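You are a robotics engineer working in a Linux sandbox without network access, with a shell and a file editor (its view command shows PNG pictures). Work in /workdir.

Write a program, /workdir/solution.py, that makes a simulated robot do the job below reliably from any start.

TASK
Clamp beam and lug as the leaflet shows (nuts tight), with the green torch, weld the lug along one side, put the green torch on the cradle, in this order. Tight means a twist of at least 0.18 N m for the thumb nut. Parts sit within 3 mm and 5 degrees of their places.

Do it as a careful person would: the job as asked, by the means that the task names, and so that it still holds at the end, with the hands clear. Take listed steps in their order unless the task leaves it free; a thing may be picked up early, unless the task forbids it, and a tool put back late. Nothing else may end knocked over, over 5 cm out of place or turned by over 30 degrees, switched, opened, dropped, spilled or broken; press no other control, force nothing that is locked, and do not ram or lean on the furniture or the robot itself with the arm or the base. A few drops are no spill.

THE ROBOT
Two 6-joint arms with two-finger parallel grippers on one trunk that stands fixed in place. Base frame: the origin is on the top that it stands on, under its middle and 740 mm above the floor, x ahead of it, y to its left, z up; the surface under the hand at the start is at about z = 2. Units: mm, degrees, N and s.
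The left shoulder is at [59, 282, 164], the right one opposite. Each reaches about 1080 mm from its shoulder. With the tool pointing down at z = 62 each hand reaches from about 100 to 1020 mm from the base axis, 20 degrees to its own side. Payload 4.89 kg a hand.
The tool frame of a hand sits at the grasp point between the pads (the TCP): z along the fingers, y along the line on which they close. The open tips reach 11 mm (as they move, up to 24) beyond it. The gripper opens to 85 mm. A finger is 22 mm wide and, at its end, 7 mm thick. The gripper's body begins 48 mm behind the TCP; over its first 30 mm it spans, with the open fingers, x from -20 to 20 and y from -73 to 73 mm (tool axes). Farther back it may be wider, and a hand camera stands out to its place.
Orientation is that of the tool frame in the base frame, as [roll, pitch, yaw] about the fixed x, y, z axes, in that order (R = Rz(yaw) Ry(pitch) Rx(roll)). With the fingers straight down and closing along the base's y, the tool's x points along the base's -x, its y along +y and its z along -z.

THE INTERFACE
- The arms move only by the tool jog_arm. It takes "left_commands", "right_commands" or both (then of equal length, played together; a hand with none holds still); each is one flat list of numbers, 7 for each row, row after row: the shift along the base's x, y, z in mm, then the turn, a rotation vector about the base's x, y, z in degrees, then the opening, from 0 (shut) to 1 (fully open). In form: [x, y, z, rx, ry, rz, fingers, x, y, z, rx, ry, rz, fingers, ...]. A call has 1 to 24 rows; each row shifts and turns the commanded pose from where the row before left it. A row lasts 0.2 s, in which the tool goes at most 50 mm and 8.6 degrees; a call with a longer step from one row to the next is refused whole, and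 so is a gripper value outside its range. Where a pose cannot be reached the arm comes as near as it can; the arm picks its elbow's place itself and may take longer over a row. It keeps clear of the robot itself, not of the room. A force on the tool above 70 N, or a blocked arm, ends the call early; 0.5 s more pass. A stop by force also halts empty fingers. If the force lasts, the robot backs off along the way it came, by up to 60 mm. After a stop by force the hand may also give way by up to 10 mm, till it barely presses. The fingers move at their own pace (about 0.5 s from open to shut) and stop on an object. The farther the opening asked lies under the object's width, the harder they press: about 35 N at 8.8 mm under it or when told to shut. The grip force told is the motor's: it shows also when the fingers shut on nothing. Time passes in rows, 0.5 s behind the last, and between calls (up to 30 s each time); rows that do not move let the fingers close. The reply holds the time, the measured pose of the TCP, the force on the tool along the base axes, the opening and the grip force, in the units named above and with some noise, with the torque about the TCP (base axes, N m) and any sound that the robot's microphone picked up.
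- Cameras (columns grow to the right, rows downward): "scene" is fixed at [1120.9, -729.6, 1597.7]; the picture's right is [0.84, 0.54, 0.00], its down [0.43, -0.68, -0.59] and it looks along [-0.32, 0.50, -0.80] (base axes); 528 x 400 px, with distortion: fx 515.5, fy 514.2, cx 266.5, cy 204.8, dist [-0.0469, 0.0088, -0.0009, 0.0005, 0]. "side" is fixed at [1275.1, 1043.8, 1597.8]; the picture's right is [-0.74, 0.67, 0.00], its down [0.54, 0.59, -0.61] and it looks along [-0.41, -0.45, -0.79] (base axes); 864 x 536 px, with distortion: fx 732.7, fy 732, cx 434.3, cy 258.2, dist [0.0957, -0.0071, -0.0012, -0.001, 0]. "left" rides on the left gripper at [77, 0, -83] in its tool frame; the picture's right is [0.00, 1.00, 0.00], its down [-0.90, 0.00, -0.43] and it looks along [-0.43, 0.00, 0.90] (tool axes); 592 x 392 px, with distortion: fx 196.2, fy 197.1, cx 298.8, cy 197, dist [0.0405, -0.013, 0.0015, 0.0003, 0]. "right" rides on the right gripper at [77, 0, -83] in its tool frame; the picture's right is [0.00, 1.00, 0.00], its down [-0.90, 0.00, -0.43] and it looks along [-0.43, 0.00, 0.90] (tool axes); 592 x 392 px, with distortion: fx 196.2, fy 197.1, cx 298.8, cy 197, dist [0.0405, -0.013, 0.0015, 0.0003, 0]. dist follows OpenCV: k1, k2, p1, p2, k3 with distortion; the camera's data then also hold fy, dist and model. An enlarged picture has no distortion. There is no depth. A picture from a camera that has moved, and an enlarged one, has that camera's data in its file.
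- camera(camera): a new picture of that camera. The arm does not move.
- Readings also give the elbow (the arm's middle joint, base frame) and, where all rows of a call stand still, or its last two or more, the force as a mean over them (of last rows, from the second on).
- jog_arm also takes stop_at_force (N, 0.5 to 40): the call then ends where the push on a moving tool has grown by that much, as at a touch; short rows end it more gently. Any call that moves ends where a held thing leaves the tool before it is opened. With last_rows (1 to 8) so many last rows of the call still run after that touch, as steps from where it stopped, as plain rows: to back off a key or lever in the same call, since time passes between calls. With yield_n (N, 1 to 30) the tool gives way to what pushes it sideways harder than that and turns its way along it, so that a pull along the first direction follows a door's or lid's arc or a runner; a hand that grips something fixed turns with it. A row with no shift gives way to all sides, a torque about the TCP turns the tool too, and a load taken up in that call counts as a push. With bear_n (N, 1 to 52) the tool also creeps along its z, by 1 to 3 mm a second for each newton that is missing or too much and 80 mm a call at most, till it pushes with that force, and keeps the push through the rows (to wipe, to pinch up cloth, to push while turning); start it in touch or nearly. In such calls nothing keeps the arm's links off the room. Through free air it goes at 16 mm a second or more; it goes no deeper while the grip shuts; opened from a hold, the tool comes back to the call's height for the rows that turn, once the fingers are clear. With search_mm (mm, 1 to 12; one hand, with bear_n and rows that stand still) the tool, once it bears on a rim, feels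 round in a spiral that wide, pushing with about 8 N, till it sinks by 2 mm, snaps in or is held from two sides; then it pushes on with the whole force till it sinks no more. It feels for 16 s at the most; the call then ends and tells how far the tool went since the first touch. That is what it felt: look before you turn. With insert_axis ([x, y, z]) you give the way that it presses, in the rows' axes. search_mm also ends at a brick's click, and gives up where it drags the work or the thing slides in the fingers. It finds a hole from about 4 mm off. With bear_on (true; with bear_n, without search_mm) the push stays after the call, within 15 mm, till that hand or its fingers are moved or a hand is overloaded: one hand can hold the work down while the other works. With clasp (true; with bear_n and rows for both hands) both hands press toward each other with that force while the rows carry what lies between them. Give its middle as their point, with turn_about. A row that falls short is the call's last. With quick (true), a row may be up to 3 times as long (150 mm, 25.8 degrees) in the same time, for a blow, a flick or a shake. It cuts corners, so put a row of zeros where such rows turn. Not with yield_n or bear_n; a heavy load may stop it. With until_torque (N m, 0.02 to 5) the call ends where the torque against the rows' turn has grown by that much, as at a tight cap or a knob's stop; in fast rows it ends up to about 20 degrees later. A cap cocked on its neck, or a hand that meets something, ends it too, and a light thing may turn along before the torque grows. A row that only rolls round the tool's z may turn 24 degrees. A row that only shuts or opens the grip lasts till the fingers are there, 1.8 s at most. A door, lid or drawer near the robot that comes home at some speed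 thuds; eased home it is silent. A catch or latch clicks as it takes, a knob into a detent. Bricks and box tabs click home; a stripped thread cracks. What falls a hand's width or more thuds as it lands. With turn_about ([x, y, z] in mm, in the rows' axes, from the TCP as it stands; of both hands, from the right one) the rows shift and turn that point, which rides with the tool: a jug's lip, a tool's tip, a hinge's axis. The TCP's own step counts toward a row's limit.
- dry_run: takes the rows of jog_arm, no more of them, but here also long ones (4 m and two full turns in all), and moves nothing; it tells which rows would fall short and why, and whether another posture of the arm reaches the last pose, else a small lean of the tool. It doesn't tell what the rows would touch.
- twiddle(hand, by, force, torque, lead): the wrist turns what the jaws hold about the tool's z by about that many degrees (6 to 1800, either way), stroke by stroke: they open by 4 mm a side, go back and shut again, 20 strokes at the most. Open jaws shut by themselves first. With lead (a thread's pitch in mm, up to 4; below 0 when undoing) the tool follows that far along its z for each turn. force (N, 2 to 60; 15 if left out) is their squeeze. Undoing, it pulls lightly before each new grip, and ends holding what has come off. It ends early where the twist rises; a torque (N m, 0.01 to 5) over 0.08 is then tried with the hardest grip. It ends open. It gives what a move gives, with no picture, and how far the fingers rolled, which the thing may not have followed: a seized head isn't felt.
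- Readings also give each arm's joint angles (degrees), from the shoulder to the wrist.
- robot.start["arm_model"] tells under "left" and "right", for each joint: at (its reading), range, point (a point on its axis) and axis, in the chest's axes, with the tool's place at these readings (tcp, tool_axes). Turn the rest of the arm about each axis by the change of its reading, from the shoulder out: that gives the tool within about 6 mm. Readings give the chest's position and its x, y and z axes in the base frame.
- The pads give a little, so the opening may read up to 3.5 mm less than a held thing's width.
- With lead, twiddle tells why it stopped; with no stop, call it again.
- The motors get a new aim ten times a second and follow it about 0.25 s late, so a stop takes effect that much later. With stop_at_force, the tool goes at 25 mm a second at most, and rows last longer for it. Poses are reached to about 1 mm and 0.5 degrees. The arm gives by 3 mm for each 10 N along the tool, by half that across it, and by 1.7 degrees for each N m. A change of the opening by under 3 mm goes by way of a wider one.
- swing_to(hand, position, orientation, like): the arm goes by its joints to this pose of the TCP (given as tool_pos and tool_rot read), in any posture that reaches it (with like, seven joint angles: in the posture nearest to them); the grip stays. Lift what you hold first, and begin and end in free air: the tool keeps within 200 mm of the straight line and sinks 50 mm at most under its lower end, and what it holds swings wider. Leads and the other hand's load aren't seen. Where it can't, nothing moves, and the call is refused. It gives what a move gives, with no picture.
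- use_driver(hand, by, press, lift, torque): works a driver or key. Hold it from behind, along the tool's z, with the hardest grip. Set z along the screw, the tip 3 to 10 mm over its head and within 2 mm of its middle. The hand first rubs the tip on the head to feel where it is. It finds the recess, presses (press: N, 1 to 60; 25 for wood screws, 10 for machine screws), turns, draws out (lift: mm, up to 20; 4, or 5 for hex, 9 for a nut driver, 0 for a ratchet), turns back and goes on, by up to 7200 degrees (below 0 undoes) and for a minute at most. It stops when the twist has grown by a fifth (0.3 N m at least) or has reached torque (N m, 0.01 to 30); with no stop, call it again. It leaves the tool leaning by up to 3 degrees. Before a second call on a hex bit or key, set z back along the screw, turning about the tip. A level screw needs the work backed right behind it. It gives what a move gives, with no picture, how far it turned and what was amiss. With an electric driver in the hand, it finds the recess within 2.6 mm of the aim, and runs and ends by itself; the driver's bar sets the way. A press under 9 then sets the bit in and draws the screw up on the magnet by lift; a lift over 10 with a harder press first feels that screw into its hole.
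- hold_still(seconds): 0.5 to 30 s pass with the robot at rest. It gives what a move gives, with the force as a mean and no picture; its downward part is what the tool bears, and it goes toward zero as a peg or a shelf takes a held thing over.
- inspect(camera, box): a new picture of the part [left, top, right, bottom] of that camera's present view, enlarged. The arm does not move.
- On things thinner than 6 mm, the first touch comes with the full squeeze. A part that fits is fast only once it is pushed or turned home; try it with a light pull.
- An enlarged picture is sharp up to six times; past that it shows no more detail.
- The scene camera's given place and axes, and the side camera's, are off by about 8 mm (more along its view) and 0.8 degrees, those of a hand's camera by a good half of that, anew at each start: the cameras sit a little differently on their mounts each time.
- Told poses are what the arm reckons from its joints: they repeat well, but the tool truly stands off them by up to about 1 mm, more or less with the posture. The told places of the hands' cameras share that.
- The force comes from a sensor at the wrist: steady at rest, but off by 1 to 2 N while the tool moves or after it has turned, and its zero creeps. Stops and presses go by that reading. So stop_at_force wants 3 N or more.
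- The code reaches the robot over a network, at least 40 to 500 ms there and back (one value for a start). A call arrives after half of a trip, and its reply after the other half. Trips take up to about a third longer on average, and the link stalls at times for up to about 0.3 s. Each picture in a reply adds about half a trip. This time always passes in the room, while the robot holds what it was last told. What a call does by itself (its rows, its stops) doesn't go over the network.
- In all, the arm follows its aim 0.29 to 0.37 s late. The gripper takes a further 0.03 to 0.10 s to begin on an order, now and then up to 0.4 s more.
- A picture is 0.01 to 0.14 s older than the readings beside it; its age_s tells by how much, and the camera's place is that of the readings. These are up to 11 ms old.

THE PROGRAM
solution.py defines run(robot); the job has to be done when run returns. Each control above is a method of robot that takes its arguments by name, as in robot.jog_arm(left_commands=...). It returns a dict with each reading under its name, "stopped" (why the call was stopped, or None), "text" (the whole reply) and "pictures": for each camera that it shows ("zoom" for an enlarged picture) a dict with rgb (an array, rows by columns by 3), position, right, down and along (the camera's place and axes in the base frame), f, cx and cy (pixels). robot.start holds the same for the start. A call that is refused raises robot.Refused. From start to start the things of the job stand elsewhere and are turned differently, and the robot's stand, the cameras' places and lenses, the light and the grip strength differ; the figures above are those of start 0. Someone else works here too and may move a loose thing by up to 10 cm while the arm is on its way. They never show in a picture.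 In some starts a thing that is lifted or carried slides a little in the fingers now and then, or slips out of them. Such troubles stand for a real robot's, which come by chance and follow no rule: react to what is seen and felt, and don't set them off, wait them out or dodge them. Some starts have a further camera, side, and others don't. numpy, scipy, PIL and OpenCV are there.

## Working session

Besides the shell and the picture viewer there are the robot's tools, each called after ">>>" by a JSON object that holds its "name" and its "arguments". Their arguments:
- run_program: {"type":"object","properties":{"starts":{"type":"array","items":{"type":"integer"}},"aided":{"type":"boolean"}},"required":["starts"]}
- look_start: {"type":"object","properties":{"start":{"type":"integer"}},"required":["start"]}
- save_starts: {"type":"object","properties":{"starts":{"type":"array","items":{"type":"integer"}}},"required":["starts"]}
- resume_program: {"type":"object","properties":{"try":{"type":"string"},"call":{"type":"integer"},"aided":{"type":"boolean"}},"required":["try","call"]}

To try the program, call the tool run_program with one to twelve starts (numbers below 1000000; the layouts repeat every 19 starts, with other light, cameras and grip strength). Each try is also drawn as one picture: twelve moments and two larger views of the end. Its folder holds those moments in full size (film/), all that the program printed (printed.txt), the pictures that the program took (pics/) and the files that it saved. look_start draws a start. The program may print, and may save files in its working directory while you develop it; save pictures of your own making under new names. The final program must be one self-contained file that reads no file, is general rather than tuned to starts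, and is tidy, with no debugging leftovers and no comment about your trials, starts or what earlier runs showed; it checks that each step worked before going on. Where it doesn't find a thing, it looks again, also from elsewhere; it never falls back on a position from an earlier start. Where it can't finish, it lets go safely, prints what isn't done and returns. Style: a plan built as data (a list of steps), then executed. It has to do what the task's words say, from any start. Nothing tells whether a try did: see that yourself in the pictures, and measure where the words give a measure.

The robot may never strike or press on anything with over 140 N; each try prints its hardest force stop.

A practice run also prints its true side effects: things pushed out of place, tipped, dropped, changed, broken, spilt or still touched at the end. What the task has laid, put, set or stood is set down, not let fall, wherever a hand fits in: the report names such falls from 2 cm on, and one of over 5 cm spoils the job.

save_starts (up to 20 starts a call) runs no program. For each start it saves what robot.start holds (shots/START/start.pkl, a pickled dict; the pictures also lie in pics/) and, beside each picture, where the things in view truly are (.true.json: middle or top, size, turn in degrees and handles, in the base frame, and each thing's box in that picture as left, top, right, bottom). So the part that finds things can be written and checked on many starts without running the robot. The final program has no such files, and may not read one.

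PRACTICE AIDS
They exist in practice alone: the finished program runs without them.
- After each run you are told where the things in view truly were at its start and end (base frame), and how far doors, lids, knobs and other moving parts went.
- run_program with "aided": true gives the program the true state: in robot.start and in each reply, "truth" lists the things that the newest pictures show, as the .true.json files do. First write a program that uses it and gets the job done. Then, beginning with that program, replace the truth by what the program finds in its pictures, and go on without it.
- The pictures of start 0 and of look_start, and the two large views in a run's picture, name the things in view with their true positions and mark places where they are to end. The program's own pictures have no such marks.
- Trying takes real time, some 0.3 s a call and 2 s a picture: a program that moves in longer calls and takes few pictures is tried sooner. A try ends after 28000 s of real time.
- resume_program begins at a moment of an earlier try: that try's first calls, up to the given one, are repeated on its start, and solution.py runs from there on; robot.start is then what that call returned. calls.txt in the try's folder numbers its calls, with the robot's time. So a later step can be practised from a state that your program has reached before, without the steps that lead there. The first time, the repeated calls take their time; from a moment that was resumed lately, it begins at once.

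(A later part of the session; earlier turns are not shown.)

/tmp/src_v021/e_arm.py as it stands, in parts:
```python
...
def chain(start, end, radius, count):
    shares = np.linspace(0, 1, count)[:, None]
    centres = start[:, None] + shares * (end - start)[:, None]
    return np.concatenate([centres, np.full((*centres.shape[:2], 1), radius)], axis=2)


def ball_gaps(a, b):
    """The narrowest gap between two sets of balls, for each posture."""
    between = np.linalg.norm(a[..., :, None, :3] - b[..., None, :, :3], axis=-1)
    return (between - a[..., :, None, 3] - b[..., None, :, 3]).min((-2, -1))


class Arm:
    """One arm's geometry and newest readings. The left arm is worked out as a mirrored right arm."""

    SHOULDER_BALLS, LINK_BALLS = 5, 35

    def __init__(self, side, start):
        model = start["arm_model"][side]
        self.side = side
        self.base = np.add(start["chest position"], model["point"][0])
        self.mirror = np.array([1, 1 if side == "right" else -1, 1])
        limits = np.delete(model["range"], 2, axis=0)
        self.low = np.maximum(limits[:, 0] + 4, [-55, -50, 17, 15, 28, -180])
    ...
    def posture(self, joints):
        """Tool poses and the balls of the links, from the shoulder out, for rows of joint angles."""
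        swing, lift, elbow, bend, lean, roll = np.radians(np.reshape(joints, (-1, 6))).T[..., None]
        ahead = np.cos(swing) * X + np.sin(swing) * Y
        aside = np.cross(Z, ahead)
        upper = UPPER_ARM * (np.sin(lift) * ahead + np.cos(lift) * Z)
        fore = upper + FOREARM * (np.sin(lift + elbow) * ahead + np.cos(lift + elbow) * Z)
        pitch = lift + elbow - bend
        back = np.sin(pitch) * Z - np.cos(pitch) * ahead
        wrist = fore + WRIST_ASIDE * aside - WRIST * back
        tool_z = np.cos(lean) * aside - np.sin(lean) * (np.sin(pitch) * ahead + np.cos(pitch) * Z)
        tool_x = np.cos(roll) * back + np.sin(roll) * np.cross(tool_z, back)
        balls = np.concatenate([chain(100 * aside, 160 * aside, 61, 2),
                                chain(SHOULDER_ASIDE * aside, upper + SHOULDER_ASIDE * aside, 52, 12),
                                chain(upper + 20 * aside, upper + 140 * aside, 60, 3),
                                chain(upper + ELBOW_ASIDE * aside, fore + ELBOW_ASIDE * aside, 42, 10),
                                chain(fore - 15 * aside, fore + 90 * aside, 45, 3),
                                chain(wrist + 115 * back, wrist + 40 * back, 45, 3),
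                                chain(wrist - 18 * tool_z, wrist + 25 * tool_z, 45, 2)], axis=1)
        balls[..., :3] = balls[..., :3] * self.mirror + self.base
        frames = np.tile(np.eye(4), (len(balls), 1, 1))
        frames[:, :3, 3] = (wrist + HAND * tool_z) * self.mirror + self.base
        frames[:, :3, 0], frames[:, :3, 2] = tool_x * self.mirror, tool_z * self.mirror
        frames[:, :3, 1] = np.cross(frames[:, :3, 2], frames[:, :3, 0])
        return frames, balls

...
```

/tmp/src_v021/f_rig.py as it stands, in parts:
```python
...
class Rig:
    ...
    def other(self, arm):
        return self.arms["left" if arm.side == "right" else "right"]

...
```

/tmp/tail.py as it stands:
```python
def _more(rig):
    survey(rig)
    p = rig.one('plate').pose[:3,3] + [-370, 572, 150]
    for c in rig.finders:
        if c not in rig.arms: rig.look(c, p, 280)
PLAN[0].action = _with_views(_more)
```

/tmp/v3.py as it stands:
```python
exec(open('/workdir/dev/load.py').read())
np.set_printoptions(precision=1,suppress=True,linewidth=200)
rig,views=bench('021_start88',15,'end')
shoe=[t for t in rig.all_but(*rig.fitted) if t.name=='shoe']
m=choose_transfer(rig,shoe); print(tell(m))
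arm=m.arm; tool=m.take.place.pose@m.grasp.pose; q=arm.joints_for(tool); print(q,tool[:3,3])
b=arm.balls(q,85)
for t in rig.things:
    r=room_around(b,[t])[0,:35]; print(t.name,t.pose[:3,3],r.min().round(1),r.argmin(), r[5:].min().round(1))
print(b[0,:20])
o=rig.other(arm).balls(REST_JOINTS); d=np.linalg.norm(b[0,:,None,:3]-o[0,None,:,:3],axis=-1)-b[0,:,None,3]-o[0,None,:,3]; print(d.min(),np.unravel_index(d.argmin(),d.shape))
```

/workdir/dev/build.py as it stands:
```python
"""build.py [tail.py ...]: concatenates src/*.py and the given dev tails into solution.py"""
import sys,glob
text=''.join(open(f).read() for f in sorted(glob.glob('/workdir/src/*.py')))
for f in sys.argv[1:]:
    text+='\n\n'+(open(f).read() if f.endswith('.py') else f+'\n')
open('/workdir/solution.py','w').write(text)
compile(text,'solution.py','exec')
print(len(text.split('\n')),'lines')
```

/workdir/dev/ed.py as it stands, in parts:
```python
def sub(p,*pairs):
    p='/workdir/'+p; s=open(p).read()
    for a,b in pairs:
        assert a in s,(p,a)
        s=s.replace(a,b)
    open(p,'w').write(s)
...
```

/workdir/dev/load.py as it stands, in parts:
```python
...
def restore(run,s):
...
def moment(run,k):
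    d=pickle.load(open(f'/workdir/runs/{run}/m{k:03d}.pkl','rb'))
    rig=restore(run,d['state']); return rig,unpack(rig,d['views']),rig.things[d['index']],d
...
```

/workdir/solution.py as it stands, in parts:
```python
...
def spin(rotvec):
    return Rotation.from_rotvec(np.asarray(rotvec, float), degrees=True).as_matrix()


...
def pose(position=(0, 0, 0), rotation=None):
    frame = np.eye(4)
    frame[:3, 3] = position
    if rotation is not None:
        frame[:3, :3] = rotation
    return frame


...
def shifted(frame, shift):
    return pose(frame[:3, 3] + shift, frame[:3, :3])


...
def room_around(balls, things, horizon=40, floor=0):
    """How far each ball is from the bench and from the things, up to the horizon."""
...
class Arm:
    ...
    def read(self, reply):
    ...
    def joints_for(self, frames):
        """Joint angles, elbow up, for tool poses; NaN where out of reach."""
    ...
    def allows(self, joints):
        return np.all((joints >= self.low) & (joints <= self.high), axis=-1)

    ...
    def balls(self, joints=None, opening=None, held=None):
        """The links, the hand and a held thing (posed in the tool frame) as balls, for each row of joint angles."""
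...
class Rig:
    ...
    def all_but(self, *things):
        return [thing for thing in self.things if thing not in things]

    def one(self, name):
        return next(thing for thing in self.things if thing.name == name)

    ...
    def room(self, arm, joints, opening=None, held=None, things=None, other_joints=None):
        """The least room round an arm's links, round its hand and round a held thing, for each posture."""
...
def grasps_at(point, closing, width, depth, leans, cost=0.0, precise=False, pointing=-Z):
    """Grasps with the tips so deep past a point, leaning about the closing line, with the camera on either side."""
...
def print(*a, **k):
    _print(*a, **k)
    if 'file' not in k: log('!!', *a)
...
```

```bash
cd /workdir && grep -h "^TRIGGER_GRASP" runs/013_start39/solution.py runs/018_start58/solution.py runs/020_start77/solution.py; cat > /tmp/v5.py <<'E'
exec(open('/workdir/dev/load.py').read())
np.set_printoptions(precision=1,suppress=True,linewidth=200)
for run,k in (('020_start77',57),('020_start85',58)):
    rig,views,t,d=moment(run,k); arm=rig.arms['right']
    for x,depth,lean,roll in [(-37,9,l,0) for l in (15,20,25,30,35,40,45,50)]+[(-37,9,30,r) for r in (-8,8)]:
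        g=grasps_at((x,-0.7,0),Y,31.5,depth,(lean,))[1]
        q=arm.joints_for([t.pose@pose(rotation=spin(roll*X))@g.pose,shifted(t.pose@g.pose,50*Z)])
        print(run,lean,roll,q[0],arm.allows(q),rig.room(arm,q,54,None,rig.all_but(t))[:2].ravel(),room_around(arm.balls(q)[:,5:35],[rig.one('leaflet')]).min(1))
E
python /tmp/v5.py
```

```text
TRIGGER_GRASP = grasps_at((-37, -0.7, 0), Y, 31.5, 9, (27,))[1]
TRIGGER_GRASP = grasps_at((-37, -0.7, 0), Y, 31.5, 9, (28,))[1]
TRIGGER_GRASP = grasps_at((-37, -0.7, 0), Y, 31.5, 9, (30,))[1]
020_start77 15 0 [ 45.4  60.9  21.   92.5 100.8  44.6] [ True False] [-43.1   nan  40.    nan] [-39.7   nan]
020_start77 20 0 [ 46.4  57.1  30.3 101.3 104.5  44.8] [ True  True] [-33.4 -31.3  34.5  40. ] [-23.7 -31.3]
020_start77 25 0 [ 47.5  54.6  37.1 109.  108.3  44.8] [ True  True] [-23.1 -14.4  23.1  40. ] [-12.6 -14.4]
020_start77 30 0 [ 48.5  52.9  42.5 116.3 112.2  44.6] [ True  True] [-12.7  -3.5  12.7  40. ] [-4.5 -3.2]
020_start77 35 0 [ 49.5  51.9  47.1 123.3 116.1  44. ] [ True  True] [-2.2  3.6  2.2 40. ] [1.5 4. ]
020_start77 40 0 [ 50.4  51.4  50.8 130.2 119.9  43. ] [ True  True] [ 5.5  9.2 -8.1 38.5] [5.5 9.2]
020_start77 45 0 [ 51.4  51.5  53.9 137.2 123.8  41.7] [ True  True] [  7.8  12.9 -18.1  27.1] [ 7.8 12.9]
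020_start77 50 0 [ 52.2  52.   56.3 144.3 127.5  39.8] [ True  True] [  8.5   9.  -25.5  15.6] [ 8.5 15.3]
020_start77 30 -8 [ 47.   49.1  51.3 126.8 106.7  45.4] [ True  True] [-12.7  -3.5   8.9  40. ] [ 0.4 -3.2]
020_start77 30 8 [ 49.9  58.1  31.6 104.6 117.6  44.3] [ True  True] [-18.1  -3.5  16.3  40. ] [-18.1  -3.2]
020_start85 15 0 [ 45.2  60.9  21.   92.5 100.6  44.5] [ True False] [-43.8   nan  40.    nan] [-34.7   nan]
020_start85 20 0 [ 46.3  57.1  30.3 101.3 104.4  44.8] [ True  True] [-34.1 -25.9  34.9  40. ] [-19.1 -25.9]
020_start85 25 0 [ 47.3  54.6  37.1 109.1 108.2  44.8] [ True  True] [-23.8 -11.1  23.3  40. ] [-8.1 -9.6]
020_start85 30 0 [ 48.3  52.9  42.5 116.3 112.   44.5] [ True  True] [-13.4  -4.2  12.9  40. ] [0.1 1.3]
020_start85 35 0 [ 49.3  51.9  47.1 123.3 115.9  43.9] [ True  True] [-2.9  2.9  2.3 40. ] [6.  7.7]
020_start85 40 0 [ 50.3  51.4  50.8 130.3 119.8  43. ] [ True  True] [ 6.3 10.1 -8.  38.7] [10.  12.7]
020_start85 45 0 [ 51.2  51.5  53.9 137.2 123.6  41.7] [ True  True] [  6.9  12.  -18.   27.4] [12.8 16.3]
020_start85 50 0 [ 52.1  52.   56.3 144.3 127.3  39.8] [ True  True] [  7.6   7.3 -25.6  15.9] [13.7 18.7]
020_start85 30 -8 [ 46.9  49.1  51.3 126.9 106.5  45.4] [ True  True] [-13.4  -4.2   9.3  40. ] [3.7 1.3]
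020_start85 30 8 [ 49.7  58.1  31.6 104.6 117.4  44.2] [ True  True] [-13.   -4.2  16.4  40. ] [-11.3   1.3]
```

```bash
cd /workdir && python - <<'E'
import sys; sys.path.insert(0,'dev')
from ed import *
sub('src/e_arm.py',("SHOULDER_BALLS, LINK_BALLS = 5, 35","SHOULDER_BALLS, LINK_BALLS = 5, 36"),
("""                                chain(upper + 20 * aside, upper + 140 * aside, 60, 3),
""","""                                chain(0.93 * upper + 180 * aside, upper, 68, 1),
                                chain(upper + 20 * aside, upper + 140 * aside, 60, 3),
"""))
E
cat > /tmp/v6.py <<'E'
exec(open('/workdir/dev/load.py').read())
import os
out=[]
for run in sorted(glob.glob('/workdir/runs/02[01]*')):
    name=os.path.basename(run); rig=None; best=(1e9,)
    for f in sorted(glob.glob(run+'/m*.pkl')):
        s=pickle.load(open(f,'rb'))['state']
        if rig is None: rig=restore(name,s)
        for side,a in rig.arms.items(): a.joints=a.joints_for(s['arms'][side][6])[0]
        for side,a in rig.arms.items():
            b=a.balls()[:,14:15]; o=rig.other(a).balls()
            best=min(best,(float(ball_gaps(b,o)[0])-20,name,f[-8:],side,'arm'),(float(room_around(b,rig.things,100).min()),name,f[-8:],side,'thing'))
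    out.append(best)
for o in sorted(out)[:10]: print(o)
E
python /tmp/v6.py; python /tmp/v3.py | head -2
```

```text
(5.949630136172345, '021_start86', 'm066.pkl', 'left', 'arm')
(11.523075265222502, '020_start89', 'm072.pkl', 'left', 'arm')
(15.024160640036655, '021_start91', 'm074.pkl', 'left', 'arm')
(15.301740076461556, '021_start94', 'm059.pkl', 'left', 'arm')
(15.345671813407336, '020_start85', 'm058.pkl', 'left', 'arm')
(15.57131444743979, '020_start90', 'm082.pkl', 'left', 'arm')
(15.623211097453833, '020_start76', 'm077.pkl', 'left', 'arm')
(15.686811513648507, '021_start92', 'm058.pkl', 'left', 'arm')
(15.749273779726423, '020_start81', 'm064.pkl', 'left', 'arm')
(15.918216241967883, '020_start84', 'm084.pkl', 'left', 'arm')
shoe [ 558. -398.] r w68 STOP to [489. 150.  72.] dn[-1. -0. -0.] cost 7.9 (0.6 0.2) lean 15 15
[[ -1.7  17.8 117.2 133.4 105.4 -83.2]] [ 562.2 -365.6   55. ]
```

```bash
cd /workdir && rm -rf /tmp/src_v026 && cp -r src /tmp/src_v026 && python dev/build.py dev/h.py
```

```text
2189 lines
```

>>> {"name": "run_program", "arguments": {"starts": [114,115,116,117,118,119,120,121,122,123,124,125]}}

```text
start 114: the program ran to its end; ended at 1297 s after 605 calls; force stops 0; side effects: none; picture: runs/026_start114/film.png
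truly, at the start (base frame, mm): beam shoe middle [377.0, 31.0, 30.0], turned -69.0 degrees; forked strap middle [589.0, -181.0, 30.0], turned 104.0 degrees; beam shoe middle [649.0, 154.0, 30.0], turned -83.0 degrees; forked strap middle [667.0, -41.0, 30.0], turned 172.0 degrees; narrow beam middle [673.0, 254.0, 40.0], turned 107.0 degrees; lifting lug middle [390.0, 510.0, 49.0], turned 90.0 degrees; thumb nut middle [655.0, 498.0, 9.0], turned -53.0 degrees; thumb nut middle [572.0, 469.0, 9.0], turned 76.0 degrees; green torch middle [553.0, 582.0, 63.0], turned 115.0 degrees; cradle top [553.0, 582.0, 69.0], turned 115.0 degrees; leaflet middle [214.0, -113.0, 133.0], turned 87.0 degrees; green torch trigger middle [551.0, 602.0, 85.0], slid to -0.0 (shut 0.0, open 5.0)
truly, at the end (base frame, mm): beam shoe middle [490.0, 356.0, 89.0], turned 89.0 degrees; forked strap middle [490.0, 330.0, 151.0], turned 89.0 degrees; beam shoe middle [490.0, 144.0, 89.0], turned -91.0 degrees; forked strap middle [490.0, 171.0, 151.0], turned -91.0 degrees; narrow beam middle [489.0, 250.0, 92.0], turned 90.0 degrees; lifting lug middle [490.0, 250.0, 173.0], turned -90.0 degrees; thumb nut middle [489.0, 130.0, 149.0], turned -39.0 degrees; thumb nut middle [490.0, 370.0, 149.0], turned 36.0 degrees; green torch middle [553.0, 582.0, 63.0], turned 115.0 degrees; cradle top [553.0, 582.0, 69.0], turned 115.0 degrees; leaflet middle [214.0, -113.0, 133.0], turned 87.0 degrees; weld card middle [199.0, 335.0, 84.0], turned 90.0 degrees
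truly, parts that move: green torch trigger slides from 0 (shut) to 5 (open) mm: -0 at the start, -0 to 5 on the way, -0 at the end; bench welder switch turns from 0 (shut) to 90 (open) degrees: 90 at the start, 90 to 90 on the way, 90 at the end

start 115: the program ran to its end; ended at 1024 s after 516 calls; force stops 0; side effects: none; picture: runs/026_start115/film.png
truly, at the start (base frame, mm): beam shoe middle [596.0, -191.0, 59.0], turned 103.0 degrees; forked strap middle [474.0, -102.0, 47.0], turned -83.0 degrees; beam shoe middle [675.0, -179.0, 54.0], turned -176.0 degrees; forked strap middle [376.0, 45.0, 24.0], turned -29.0 degrees; narrow beam middle [644.0, 142.0, 40.0], turned 108.0 degrees; lifting lug middle [390.0, 510.0, 49.0], turned 90.0 degrees; thumb nut middle [683.0, 303.0, 9.0], turned -129.0 degrees; thumb nut middle [707.0, 404.0, 9.0], turned 6.0 degrees; green torch middle [553.0, 582.0, 63.0], turned 115.0 degrees; cradle top [553.0, 582.0, 69.0], turned 115.0 degrees; leaflet middle [173.0, -66.0, 133.0], turned 85.0 degrees; green torch trigger middle [551.0, 602.0, 85.0], slid to -0.0 (shut 0.0, open 5.0)
truly, at the end (base frame, mm): beam shoe middle [490.0, 356.0, 89.0], turned 89.0 degrees; forked strap middle [489.0, 329.0, 151.0], turned 90.0 degrees; beam shoe middle [490.0, 144.0, 89.0], turned -90.0 degrees; forked strap middle [490.0, 171.0, 151.0], turned -90.0 degrees; narrow beam middle [489.0, 250.0, 92.0], turned 90.0 degrees; lifting lug middle [489.0, 250.0, 173.0], turned -90.0 degrees; thumb nut middle [490.0, 370.0, 149.0], turned -112.0 degrees; thumb nut middle [490.0, 130.0, 149.0], turned 36.0 degrees; green torch middle [553.0, 583.0, 63.0], turned 115.0 degrees; cradle top [553.0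, 582.0, 69.0], turned 115.0 degrees; weld card middle [200.0, 336.0, 84.0], turned 90.0 degrees; leaflet middle [173.0, -66.0, 133.0], turned 85.0 degrees
truly, parts that move: green torch trigger slides from 0 (shut) to 5 (open) mm: -0 at the start, -0 to 5 on the way, -0 at the end; bench welder switch turns from 0 (shut) to 90 (open) degrees: 90 at the start, 90 to 90 on the way, 90 at the end

start 116: the program ran to its end; ended at 1143 s after 600 calls; force stops 0; side effects: none; picture: runs/026_start116/film.png
truly, at the start (base frame, mm): beam shoe middle [619.0, -331.0, 30.0], turned -148.0 degrees; forked strap middle [365.0, 12.0, 24.0], turned -88.0 degrees; beam shoe middle [409.0, -149.0, 59.0], turned 39.0 degrees; forked strap middle [652.0, -63.0, 24.0], turned -12.0 degrees; narrow beam middle [632.0, 192.0, 40.0], turned 90.0 degrees; lifting lug middle [390.0, 410.0, 49.0], turned 90.0 degrees; thumb nut middle [711.0, 336.0, 9.0], turned 136.0 degrees; thumb nut middle [650.0, 351.0, 9.0], turned -50.0 degrees; green torch middle [553.0, 482.0, 63.0], turned 115.0 degrees; cradle top [553.0, 482.0, 69.0], turned 115.0 degrees; weld card middle [191.0, 230.0, 84.0], turned 90.0 degrees; leaflet middle [187.0, -142.0, 133.0], turned 90.0 degrees; green torch trigger middle [551.0, 502.0, 85.0], slid to -0.0 (shut 0.0, open 5.0)
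truly, at the end (base frame, mm): beam shoe middle [490.0, 256.0, 89.0], turned 89.0 degrees; forked strap middle [490.0, 229.0, 151.0], turned 90.0 degrees; beam shoe middle [490.0, 44.0, 89.0], turned -90.0 degrees; forked strap middle [490.0, 72.0, 151.0], turned -90.0 degrees; narrow beam middle [489.0, 150.0, 92.0], turned 90.0 degrees; lifting lug middle [490.0, 149.0, 173.0], turned -90.0 degrees; thumb nut middle [490.0, 30.0, 149.0], turned 138.0 degrees; thumb nut middle [490.0, 270.0, 149.0], turned 54.0 degrees; green torch middle [553.0, 482.0, 63.0], turned 115.0 degrees; cradle top [553.0, 482.0, 69.0], turned 115.0 degrees; leaflet middle [187.0, -142.0, 133.0], turned 90.0 degrees; weld card middle [199.0, 238.0, 84.0], turned 88.0 degrees
truly, parts that move: green torch trigger slides from 0 (shut) to 5 (open) mm: -0 at the start, -0 to 5 on the way, -0 at the end; bench welder switch turns from 0 (shut) to 90 (open) degrees: 90 at the start, 90 to 90 on the way, 90 at the end

start 117: the program ran to its end; ended at 1118 s after 556 calls; force stops 0; side effects: none; picture: runs/026_start117/film.png
truly, at the start (base frame, mm): beam shoe middle [610.0, -119.0, 61.0], turned 90.0 degrees; forked strap middle [395.0, -105.0, 24.0], turned -113.0 degrees; beam shoe middle [614.0, 105.0, 33.0], turned -160.0 degrees; forked strap middle [539.0, -123.0, 47.0], turned -92.0 degrees; narrow beam middle [669.0, 273.0, 40.0], turned -107.0 degrees; lifting lug middle [390.0, 510.0, 49.0], turned 90.0 degrees; thumb nut middle [695.0, 109.0, 9.0], turned 125.0 degrees; thumb nut middle [554.0, 479.0, 9.0], turned 109.0 degrees; green torch middle [553.0, 582.0, 63.0], turned 115.0 degrees; cradle top [553.0, 582.0, 69.0], turned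 115.0 degrees; green torch trigger middle [551.0, 602.0, 85.0], slid to -0.0 (shut 0.0, open 5.0); leaflet middle [197.0, -92.0, 133.0], turned 101.0 degrees
truly, at the end (base frame, mm): beam shoe middle [490.0, 144.0, 89.0], turned -91.0 degrees; forked strap middle [490.0, 171.0, 151.0], turned -91.0 degrees; beam shoe middle [490.0, 356.0, 89.0], turned 90.0 degrees; forked strap middle [489.0, 330.0, 151.0], turned 90.0 degrees; narrow beam middle [490.0, 250.0, 92.0], turned 90.0 degrees; lifting lug middle [490.0, 249.0, 173.0], turned -90.0 degrees; thumb nut middle [490.0, 130.0, 149.0], turned 176.0 degrees; thumb nut middle [490.0, 370.0, 149.0], turned -157.0 degrees; green torch middle [553.0, 582.0, 63.0], turned 115.0 degrees; cradle top [553.0, 582.0, 69.0], turned 115.0 degrees; weld card middle [200.0, 334.0, 84.0], turned 90.0 degrees; leaflet middle [197.0, -92.0, 133.0], turned 101.0 degrees
truly, parts that move: green torch trigger slides from 0 (shut) to 5 (open) mm: -0 at the start, -0 to 5 on the way, -0 at the end; bench welder switch turns from 0 (shut) to 90 (open) degrees: 90 at the start, 90 to 90 on the way, 90 at the end

start 118: the program ran to its end; ended at 999 s after 517 calls; force stops 0; side effects: none; picture: runs/026_start118/film.png
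truly, at the start (base frame, mm): beam shoe middle [659.0, -260.0, 61.0], turned 174.0 degrees; forked strap middle [374.0, -47.0, 24.0], turned -72.0 degrees; beam shoe middle [671.0, -70.0, 60.0], turned -74.0 degrees; forked strap middle [396.0, -198.0, 24.0], turned -148.0 degrees; narrow beam middle [686.0, 89.0, 40.0], turned 97.0 degrees; lifting lug middle [390.0, 410.0, 49.0], turned 90.0 degrees; thumb nut middle [693.0, 439.0, 9.0], turned 23.0 degrees; thumb nut middle [648.0, 283.0, 9.0], turned -74.0 degrees; green torch middle [553.0, 482.0, 63.0], turned 115.0 degrees; cradle top [553.0, 482.0, 69.0], turned 115.0 degrees; weld card middle [191.0, 230.0, 84.0], turned 90.0 degrees; leaflet middle [184.0, -143.0, 133.0], turned 91.0 degrees; green torch trigger middle [551.0, 502.0, 85.0], slid to -0.0 (shut 0.0, open 5.0); bench welder switch middle [296.0, 682.0, 188.0], turned to 90.0 degrees (shut 0.0, open 90.0)
truly, at the end (base frame, mm): beam shoe middle [490.0, 256.0, 89.0], turned 90.0 degrees; forked strap middle [490.0, 71.0, 151.0], turned -91.0 degrees; beam shoe middle [490.0, 44.0, 89.0], turned -91.0 degrees; forked strap middle [490.0, 229.0, 151.0], turned 90.0 degrees; narrow beam middle [490.0, 150.0, 92.0], turned 90.0 degrees; lifting lug middle [490.0, 150.0, 173.0], turned -90.0 degrees; thumb nut middle [490.0, 30.0, 149.0], turned 43.0 degrees; thumb nut middle [490.0, 270.0, 149.0], turned -44.0 degrees; green torch middle [553.0, 482.0, 63.0], turned 115.0 degrees; cradle top [553.0, 482.0, 69.0], turned 115.0 degrees; leaflet middle [184.0, -143.0, 133.0], turned 91.0 degrees; weld card middle [199.0, 237.0, 84.0], turned 88.0 degrees
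truly, parts that move: green torch trigger slides from 0 (shut) to 5 (open) mm: -0 at the start, -0 to 5 on the way, -0 at the end; bench welder switch turns from 0 (shut) to 90 (open) degrees: 90 at the start, 90 to 90 on the way, 90 at the end

start 119: the program ran to its end; ended at 1071 s after 595 calls; force stops 0; side effects: none; picture: runs/026_start119/film.png
truly, at the start (base frame, mm): beam shoe middle [681.0, -14.0, 59.0], turned -151.0 degrees; forked strap middle [635.0, -152.0, 33.0], turned -32.0 degrees; beam shoe middle [421.0, 27.0, 30.0], turned -152.0 degrees; forked strap middle [552.0, -32.0, 47.0], turned -23.0 degrees; narrow beam middle [697.0, 254.0, 40.0], turned -96.0 degrees; lifting lug middle [390.0, 510.0, 49.0], turned 90.0 degrees; thumb nut middle [637.0, 446.0, 9.0], turned -50.0 degrees; thumb nut middle [713.0, 578.0, 9.0], turned -36.0 degrees; green torch middle [553.0, 582.0, 63.0], turned 115.0 degrees; cradle top [553.0, 582.0, 69.0], turned 115.0 degrees; leaflet middle [205.0, -67.0, 133.0], turned 88.0 degrees; green torch trigger middle [551.0, 602.0, 85.0], slid to -0.0 (shut 0.0, open 5.0); weld card middle [191.0, 330.0, 84.0], turned 90.0 degrees
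truly, at the end (base frame, mm): beam shoe middle [490.0, 144.0, 89.0], turned -91.0 degrees; forked strap middle [490.0, 329.0, 151.0], turned 89.0 degrees; beam shoe middle [490.0, 356.0, 89.0], turned 89.0 degrees; forked strap middle [490.0, 171.0, 151.0], turned -91.0 degrees; narrow beam middle [489.0, 250.0, 92.0], turned 90.0 degrees; lifting lug middle [490.0, 250.0, 173.0], turned -89.0 degrees; thumb nut middle [490.0, 130.0, 149.0], turned -42.0 degrees; thumb nut middle [490.0, 370.0, 149.0], turned 47.0 degrees; green torch middle [552.0, 582.0, 63.0], turned 115.0 degrees; cradle top [553.0, 582.0, 69.0], turned 115.0 degrees; weld card middle [199.0, 336.0, 84.0], turned 90.0 degrees; leaflet middle [205.0, -67.0, 133.0], turned 88.0 degrees
truly, parts that move: green torch trigger slides from 0 (shut) to 5 (open) mm: -0 at the start, -0 to 5 on the way, -0 at the end; bench welder switch turns from 0 (shut) to 90 (open) degrees: 90 at the start, 90 to 90 on the way, 90 at the end
set the lug into the forks: the lug sits 2.3 mm and 2.9 degrees off its place

start 120: the program ran to its end; ended at 1065 s after 609 calls; force stops 1, the hardest at 70 N; side effects: none; picture: runs/026_start120/film.png
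truly, at the start (base frame, mm): beam shoe middle [687.0, -134.0, 59.0], turned 136.0 degrees; forked strap middle [544.0, -111.0, 47.0], turned -168.0 degrees; beam shoe middle [680.0, 28.0, 59.0], turned -150.0 degrees; forked strap middle [403.0, 1.0, 24.0], turned 84.0 degrees; narrow beam middle [641.0, 244.0, 40.0], turned 94.0 degrees; lifting lug middle [390.0, 510.0, 49.0], turned 90.0 degrees; thumb nut middle [563.0, 451.0, 9.0], turned 12.0 degrees; thumb nut middle [660.0, 481.0, 9.0], turned -175.0 degrees; green torch middle [553.0, 582.0, 63.0], turned 115.0 degrees; cradle top [553.0, 582.0, 69.0], turned 115.0 degrees; leaflet middle [196.0, -66.0, 133.0], turned 95.0 degrees; green torch trigger middle [551.0, 602.0, 85.0], slid to -0.0 (shut 0.0, open 5.0); weld card middle [191.0, 330.0, 84.0], turned 90.0 degrees
truly, at the end (base frame, mm): beam shoe middle [490.0, 144.0, 89.0], turned -91.0 degrees; forked strap middle [489.0, 171.0, 151.0], turned -90.0 degrees; beam shoe middle [490.0, 356.0, 89.0], turned 90.0 degrees; forked strap middle [489.0, 329.0, 151.0], turned 90.0 degrees; narrow beam middle [490.0, 250.0, 92.0], turned -90.0 degrees; lifting lug middle [489.0, 249.0, 173.0], turned -90.0 degrees; thumb nut middle [490.0, 370.0, 149.0], turned -32.0 degrees; thumb nut middle [490.0, 130.0, 149.0], turned -154.0 degrees; green torch middle [554.0, 583.0, 63.0], turned 115.0 degrees; cradle top [553.0, 582.0, 69.0], turned 115.0 degrees; weld card middle [201.0, 334.0, 84.0], turned 90.0 degrees; leaflet middle [196.0, -66.0, 133.0], turned 95.0 degrees
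truly, parts that move: green torch trigger slides from 0 (shut) to 5 (open) mm: -0 at the start, -0 to 5 on the way, -0 at the end; bench welder switch turns from 0 (shut) to 90 (open) degrees: 90 at the start, 90 to 90 on the way, 90 at the end
lay the beam into the shoes: the left arm did not arrive (stopped in row 4 (left hand): the force on the tool passed its limit at 70 N (the readings are from after the stop); the commanded pose is now the measured one)
lay the beam into the shoes: the beam slipped out of the fingers
put the first strap on its stud: the strap slipped out of the fingers

start 121: the program ran to its end; ended at 1464 s after 654 calls; force stops 0; side effects: none; picture: runs/026_start121/film.png
truly, at the start (base frame, mm): beam shoe middle [397.0, -168.0, 30.0], turned -76.0 degrees; forked strap middle [356.0, 257.0, 24.0], turned -88.0 degrees; beam shoe middle [610.0, -84.0, 61.0], turned 90.0 degrees; forked strap middle [470.0, -94.0, 47.0], turned 90.0 degrees; narrow beam middle [663.0, 68.0, 40.0], turned 86.0 degrees; lifting lug middle [390.0, 460.0, 49.0], turned 90.0 degrees; thumb nut middle [460.0, 479.0, 9.0], turned 17.0 degrees; thumb nut middle [642.0, 347.0, 9.0], turned 116.0 degrees; green torch middle [553.0, 532.0, 63.0], turned 115.0 degrees; cradle top [553.0, 532.0, 69.0], turned 115.0 degrees; green torch trigger middle [551.0, 552.0, 85.0], slid to -0.0 (shut 0.0, open 5.0); leaflet middle [180.0, -118.0, 133.0], turned 92.0 degrees; weld card middle [191.0, 280.0, 84.0], turned 90.0 degrees
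truly, at the end (base frame, mm): beam shoe middle [490.0, 306.0, 89.0], turned 90.0 degrees; forked strap middle [490.0, 121.0, 151.0], turned -91.0 degrees; beam shoe middle [490.0, 94.0, 89.0], turned -91.0 degrees; forked strap middle [490.0, 279.0, 151.0], turned 91.0 degrees; narrow beam middle [490.0, 200.0, 92.0], turned 90.0 degrees; lifting lug middle [490.0, 200.0, 173.0], turned -90.0 degrees; thumb nut middle [490.0, 320.0, 149.0], turned 104.0 degrees; thumb nut middle [490.0, 80.0, 149.0], turned 143.0 degrees; green torch middle [553.0, 533.0, 63.0], turned 115.0 degrees; cradle top [553.0, 532.0, 69.0], turned 115.0 degrees; weld card middle [200.0, 282.0, 84.0], turned 90.0 degrees; leaflet middle [180.0, -118.0, 133.0], turned 92.0 degrees
truly, parts that move: green torch trigger slides from 0 (shut) to 5 (open) mm: -0 at the start, -0 to 5 on the way, -0 at the end; bench welder switch turns from 0 (shut) to 90 (open) degrees: 90 at the start, 90 to 90 on the way, 90 at the end

start 122: the program ran to its end; ended at 1410 s after 813 calls; force stops 0; side effects: none; picture: runs/026_start122/film.png
truly, at the start (base frame, mm): beam shoe middle [683.0, -189.0, 30.0], turned 75.0 degrees; forked strap middle [564.0, -200.0, 23.0], turned -126.0 degrees; beam shoe middle [628.0, 98.0, 30.0], turned -83.0 degrees; forked strap middle [301.0, 342.0, 24.0], turned -23.0 degrees; narrow beam middle [660.0, 260.0, 40.0], turned 103.0 degrees; lifting lug middle [390.0, 510.0, 49.0], turned 90.0 degrees; thumb nut middle [676.0, 417.0, 9.0], turned 48.0 degrees; thumb nut middle [700.0, 526.0, 9.0], turned -162.0 degrees; green torch middle [553.0, 583.0, 63.0], turned 115.0 degrees; cradle top [553.0, 583.0, 69.0], turned 115.0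 degrees; leaflet middle [215.0, -101.0, 133.0], turned 91.0 degrees; green torch trigger middle [551.0, 602.0, 85.0], slid to -0.0 (shut 0.0, open 5.0); weld card middle [191.0, 330.0, 84.0], turned 90.0 degrees
truly, at the end (base frame, mm): beam shoe middle [490.0, 356.0, 89.0], turned 90.0 degrees; forked strap middle [489.0, 329.0, 151.0], turned 90.0 degrees; beam shoe middle [490.0, 144.0, 89.0], turned -90.0 degrees; forked strap middle [490.0, 171.0, 151.0], turned -90.0 degrees; narrow beam middle [489.0, 251.0, 92.0], turned 90.0 degrees; lifting lug middle [490.0, 251.0, 173.0], turned -90.0 degrees; thumb nut middle [490.0, 130.0, 149.0], turned 64.0 degrees; thumb nut middle [490.0, 370.0, 149.0], turned -173.0 degrees; green torch middle [553.0, 583.0, 63.0], turned 115.0 degrees; cradle top [553.0, 583.0, 69.0], turned 115.0 degrees; leaflet middle [215.0, -101.0, 133.0], turned 91.0 degrees; weld card middle [198.0, 333.0, 84.0], turned 90.0 degrees
truly, parts that move: green torch trigger slides from 0 (shut) to 5 (open) mm: -0 at the start, -0 to 5 on the way, -0 at the end; bench welder switch turns from 0 (shut) to 90 (open) degrees: 90 at the start, 90 to 90 on the way, 90 at the end
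stand the second shoe in its ringed holes: the shoe slipped out of the fingers
screw the first nut tight: the nut slipped out of the fingers
screw the second nut tight: the nut slipped out of the fingers

start 123: the program ran to its end; ended at 991 s after 504 calls; force stops 0; side effects: none; picture: runs/026_start123/film.png
truly, at the start (base frame, mm): beam shoe middle [591.0, -198.0, 59.0], turned 136.0 degrees; forked strap middle [702.0, -94.0, 24.0], turned 103.0 degrees; beam shoe middle [652.0, 33.0, 59.0], turned -84.0 degrees; forked strap middle [423.0, -90.0, 32.0], turned 179.0 degrees; narrow beam middle [668.0, 291.0, 40.0], turned 70.0 degrees; lifting lug middle [390.0, 510.0, 49.0], turned 90.0 degrees; thumb nut middle [508.0, 476.0, 9.0], turned -123.0 degrees; thumb nut middle [584.0, 451.0, 9.0], turned 63.0 degrees; green torch middle [553.0, 582.0, 63.0], turned 115.0 degrees; cradle top [553.0, 582.0, 69.0], turned 115.0 degrees; leaflet middle [198.0, -45.0, 133.0], turned 79.0 degrees; green torch trigger middle [551.0, 602.0, 85.0], slid to -0.0 (shut 0.0, open 5.0)
truly, at the end (base frame, mm): beam shoe middle [490.0, 144.0, 89.0], turned -91.0 degrees; forked strap middle [490.0, 170.0, 151.0], turned -90.0 degrees; beam shoe middle [490.0, 356.0, 89.0], turned 90.0 degrees; forked strap middle [490.0, 330.0, 151.0], turned 90.0 degrees; narrow beam middle [490.0, 250.0, 92.0], turned -90.0 degrees; lifting lug middle [490.0, 250.0, 173.0], turned -90.0 degrees; thumb nut middle [490.0, 370.0, 149.0], turned -122.0 degrees; thumb nut middle [489.0, 130.0, 149.0], turned 17.0 degrees; green torch middle [553.0, 582.0, 63.0], turned 115.0 degrees; cradle top [553.0, 582.0, 69.0], turned 115.0 degrees; weld card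 middle [200.0, 333.0, 84.0], turned 90.0 degrees; leaflet middle [198.0, -45.0, 133.0], turned 79.0 degrees
truly, parts that move: green torch trigger slides from 0 (shut) to 5 (open) mm: -0 at the start, -0 to 5 on the way, -0 at the end; bench welder switch turns from 0 (shut) to 90 (open) degrees: 90 at the start, 90 to 90 on the way, 90 at the end

start 124: the program ran to its end; ended at 965 s after 555 calls; force stops 0; side effects: none; picture: runs/026_start124/film.png
truly, at the start (base frame, mm): beam shoe middle [693.0, -154.0, 30.0], turned -91.0 degrees; forked strap middle [351.0, 118.0, 24.0], turned -101.0 degrees; beam shoe middle [610.0, -34.0, 61.0], turned 90.0 degrees; forked strap middle [380.0, -101.0, 24.0], turned -114.0 degrees; narrow beam middle [673.0, 171.0, 40.0], turned 125.0 degrees; lifting lug middle [390.0, 510.0, 49.0], turned 90.0 degrees; thumb nut middle [474.0, 474.0, 9.0], turned 139.0 degrees; thumb nut middle [443.0, 624.0, 9.0], turned -73.0 degrees; green torch middle [553.0, 582.0, 63.0], turned 115.0 degrees; cradle top [553.0, 582.0, 69.0], turned 115.0 degrees; leaflet middle [184.0, -66.0, 133.0], turned 90.0 degrees; green torch trigger middle [551.0, 602.0, 85.0], slid to -0.0 (shut 0.0, open 5.0)
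truly, at the end (base frame, mm): beam shoe middle [490.0, 356.0, 89.0], turned 90.0 degrees; forked strap middle [490.0, 171.0, 151.0], turned -90.0 degrees; beam shoe middle [490.0, 144.0, 89.0], turned -90.0 degrees; forked strap middle [490.0, 329.0, 151.0], turned 90.0 degrees; narrow beam middle [490.0, 250.0, 92.0], turned 90.0 degrees; lifting lug middle [490.0, 251.0, 173.0], turned -90.0 degrees; thumb nut middle [490.0, 130.0, 149.0], turned 139.0 degrees; thumb nut middle [490.0, 370.0, 149.0], turned -4.0 degrees; green torch middle [553.0, 582.0, 63.0], turned 115.0 degrees; cradle top [553.0, 582.0, 69.0], turned 115.0 degrees; weld card middle [199.0, 347.0, 84.0], turned 90.0 degrees; leaflet middle [184.0, -66.0, 133.0], turned 90.0 degrees
truly, parts that move: green torch trigger slides from 0 (shut) to 5 (open) mm: -0 at the start, -0 to 5 on the way, -0 at the end

start 125: the program ran to its end; ended at 1106 s after 653 calls; force stops 0; side effects: none; picture: runs/026_start125/film.png
truly, at the start (base frame, mm): beam shoe middle [574.0, -301.0, 59.0], turned 132.0 degrees; forked strap middle [685.0, -240.0, 24.0], turned 89.0 degrees; beam shoe middle [610.0, -134.0, 61.0], turned 90.0 degrees; forked strap middle [413.0, -165.0, 29.0], turned 89.0 degrees; narrow beam middle [671.0, 19.0, 40.0], turned 96.0 degrees; lifting lug middle [390.0, 410.0, 49.0], turned 90.0 degrees; thumb nut middle [650.0, 172.0, 9.0], turned 24.0 degrees; thumb nut middle [608.0, 376.0, 9.0], turned 38.0 degrees; green torch middle [553.0, 482.0, 63.0], turned 115.0 degrees; cradle top [553.0, 482.0, 69.0], turned 115.0 degrees; weld card middle [191.0, 230.0, 84.0], turned 90.0 degrees; leaflet middle [273.0, -161.0, 133.0], turned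 94.0 degrees; green torch trigger middle [551.0, 502.0, 85.0], slid to -0.0 (shut 0.0, open 5.0)
truly, at the end (base frame, mm): beam shoe middle [490.0, 44.0, 89.0], turned -91.0 degrees; forked strap middle [490.0, 229.0, 151.0], turned 89.0 degrees; beam shoe middle [490.0, 256.0, 89.0], turned 89.0 degrees; forked strap middle [490.0, 71.0, 151.0], turned -91.0 degrees; narrow beam middle [490.0, 151.0, 92.0], turned 90.0 degrees; lifting lug middle [490.0, 149.0, 173.0], turned -90.0 degrees; thumb nut middle [490.0, 270.0, 149.0], turned 113.0 degrees; thumb nut middle [490.0, 30.0, 149.0], turned 65.0 degrees; green torch middle [553.0, 482.0, 63.0], turned 115.0 degrees; cradle top [553.0, 482.0, 69.0], turned 115.0 degrees; leaflet middle [273.0, -161.0, 133.0], turned 94.0 degrees; weld card middle [199.0, 237.0, 84.0], turned 88.0 degrees
truly, parts that move: green torch trigger slides from 0 (shut) to 5 (open) mm: -0 at the start, -0 to 5 on the way, -0 at the end; bench welder switch turns from 0 (shut) to 90 (open) degrees: 90 at the start, 90 to 90 on the way, 90 at the end
lay the beam into the shoes: the beam cannot be made out in the fingers
```

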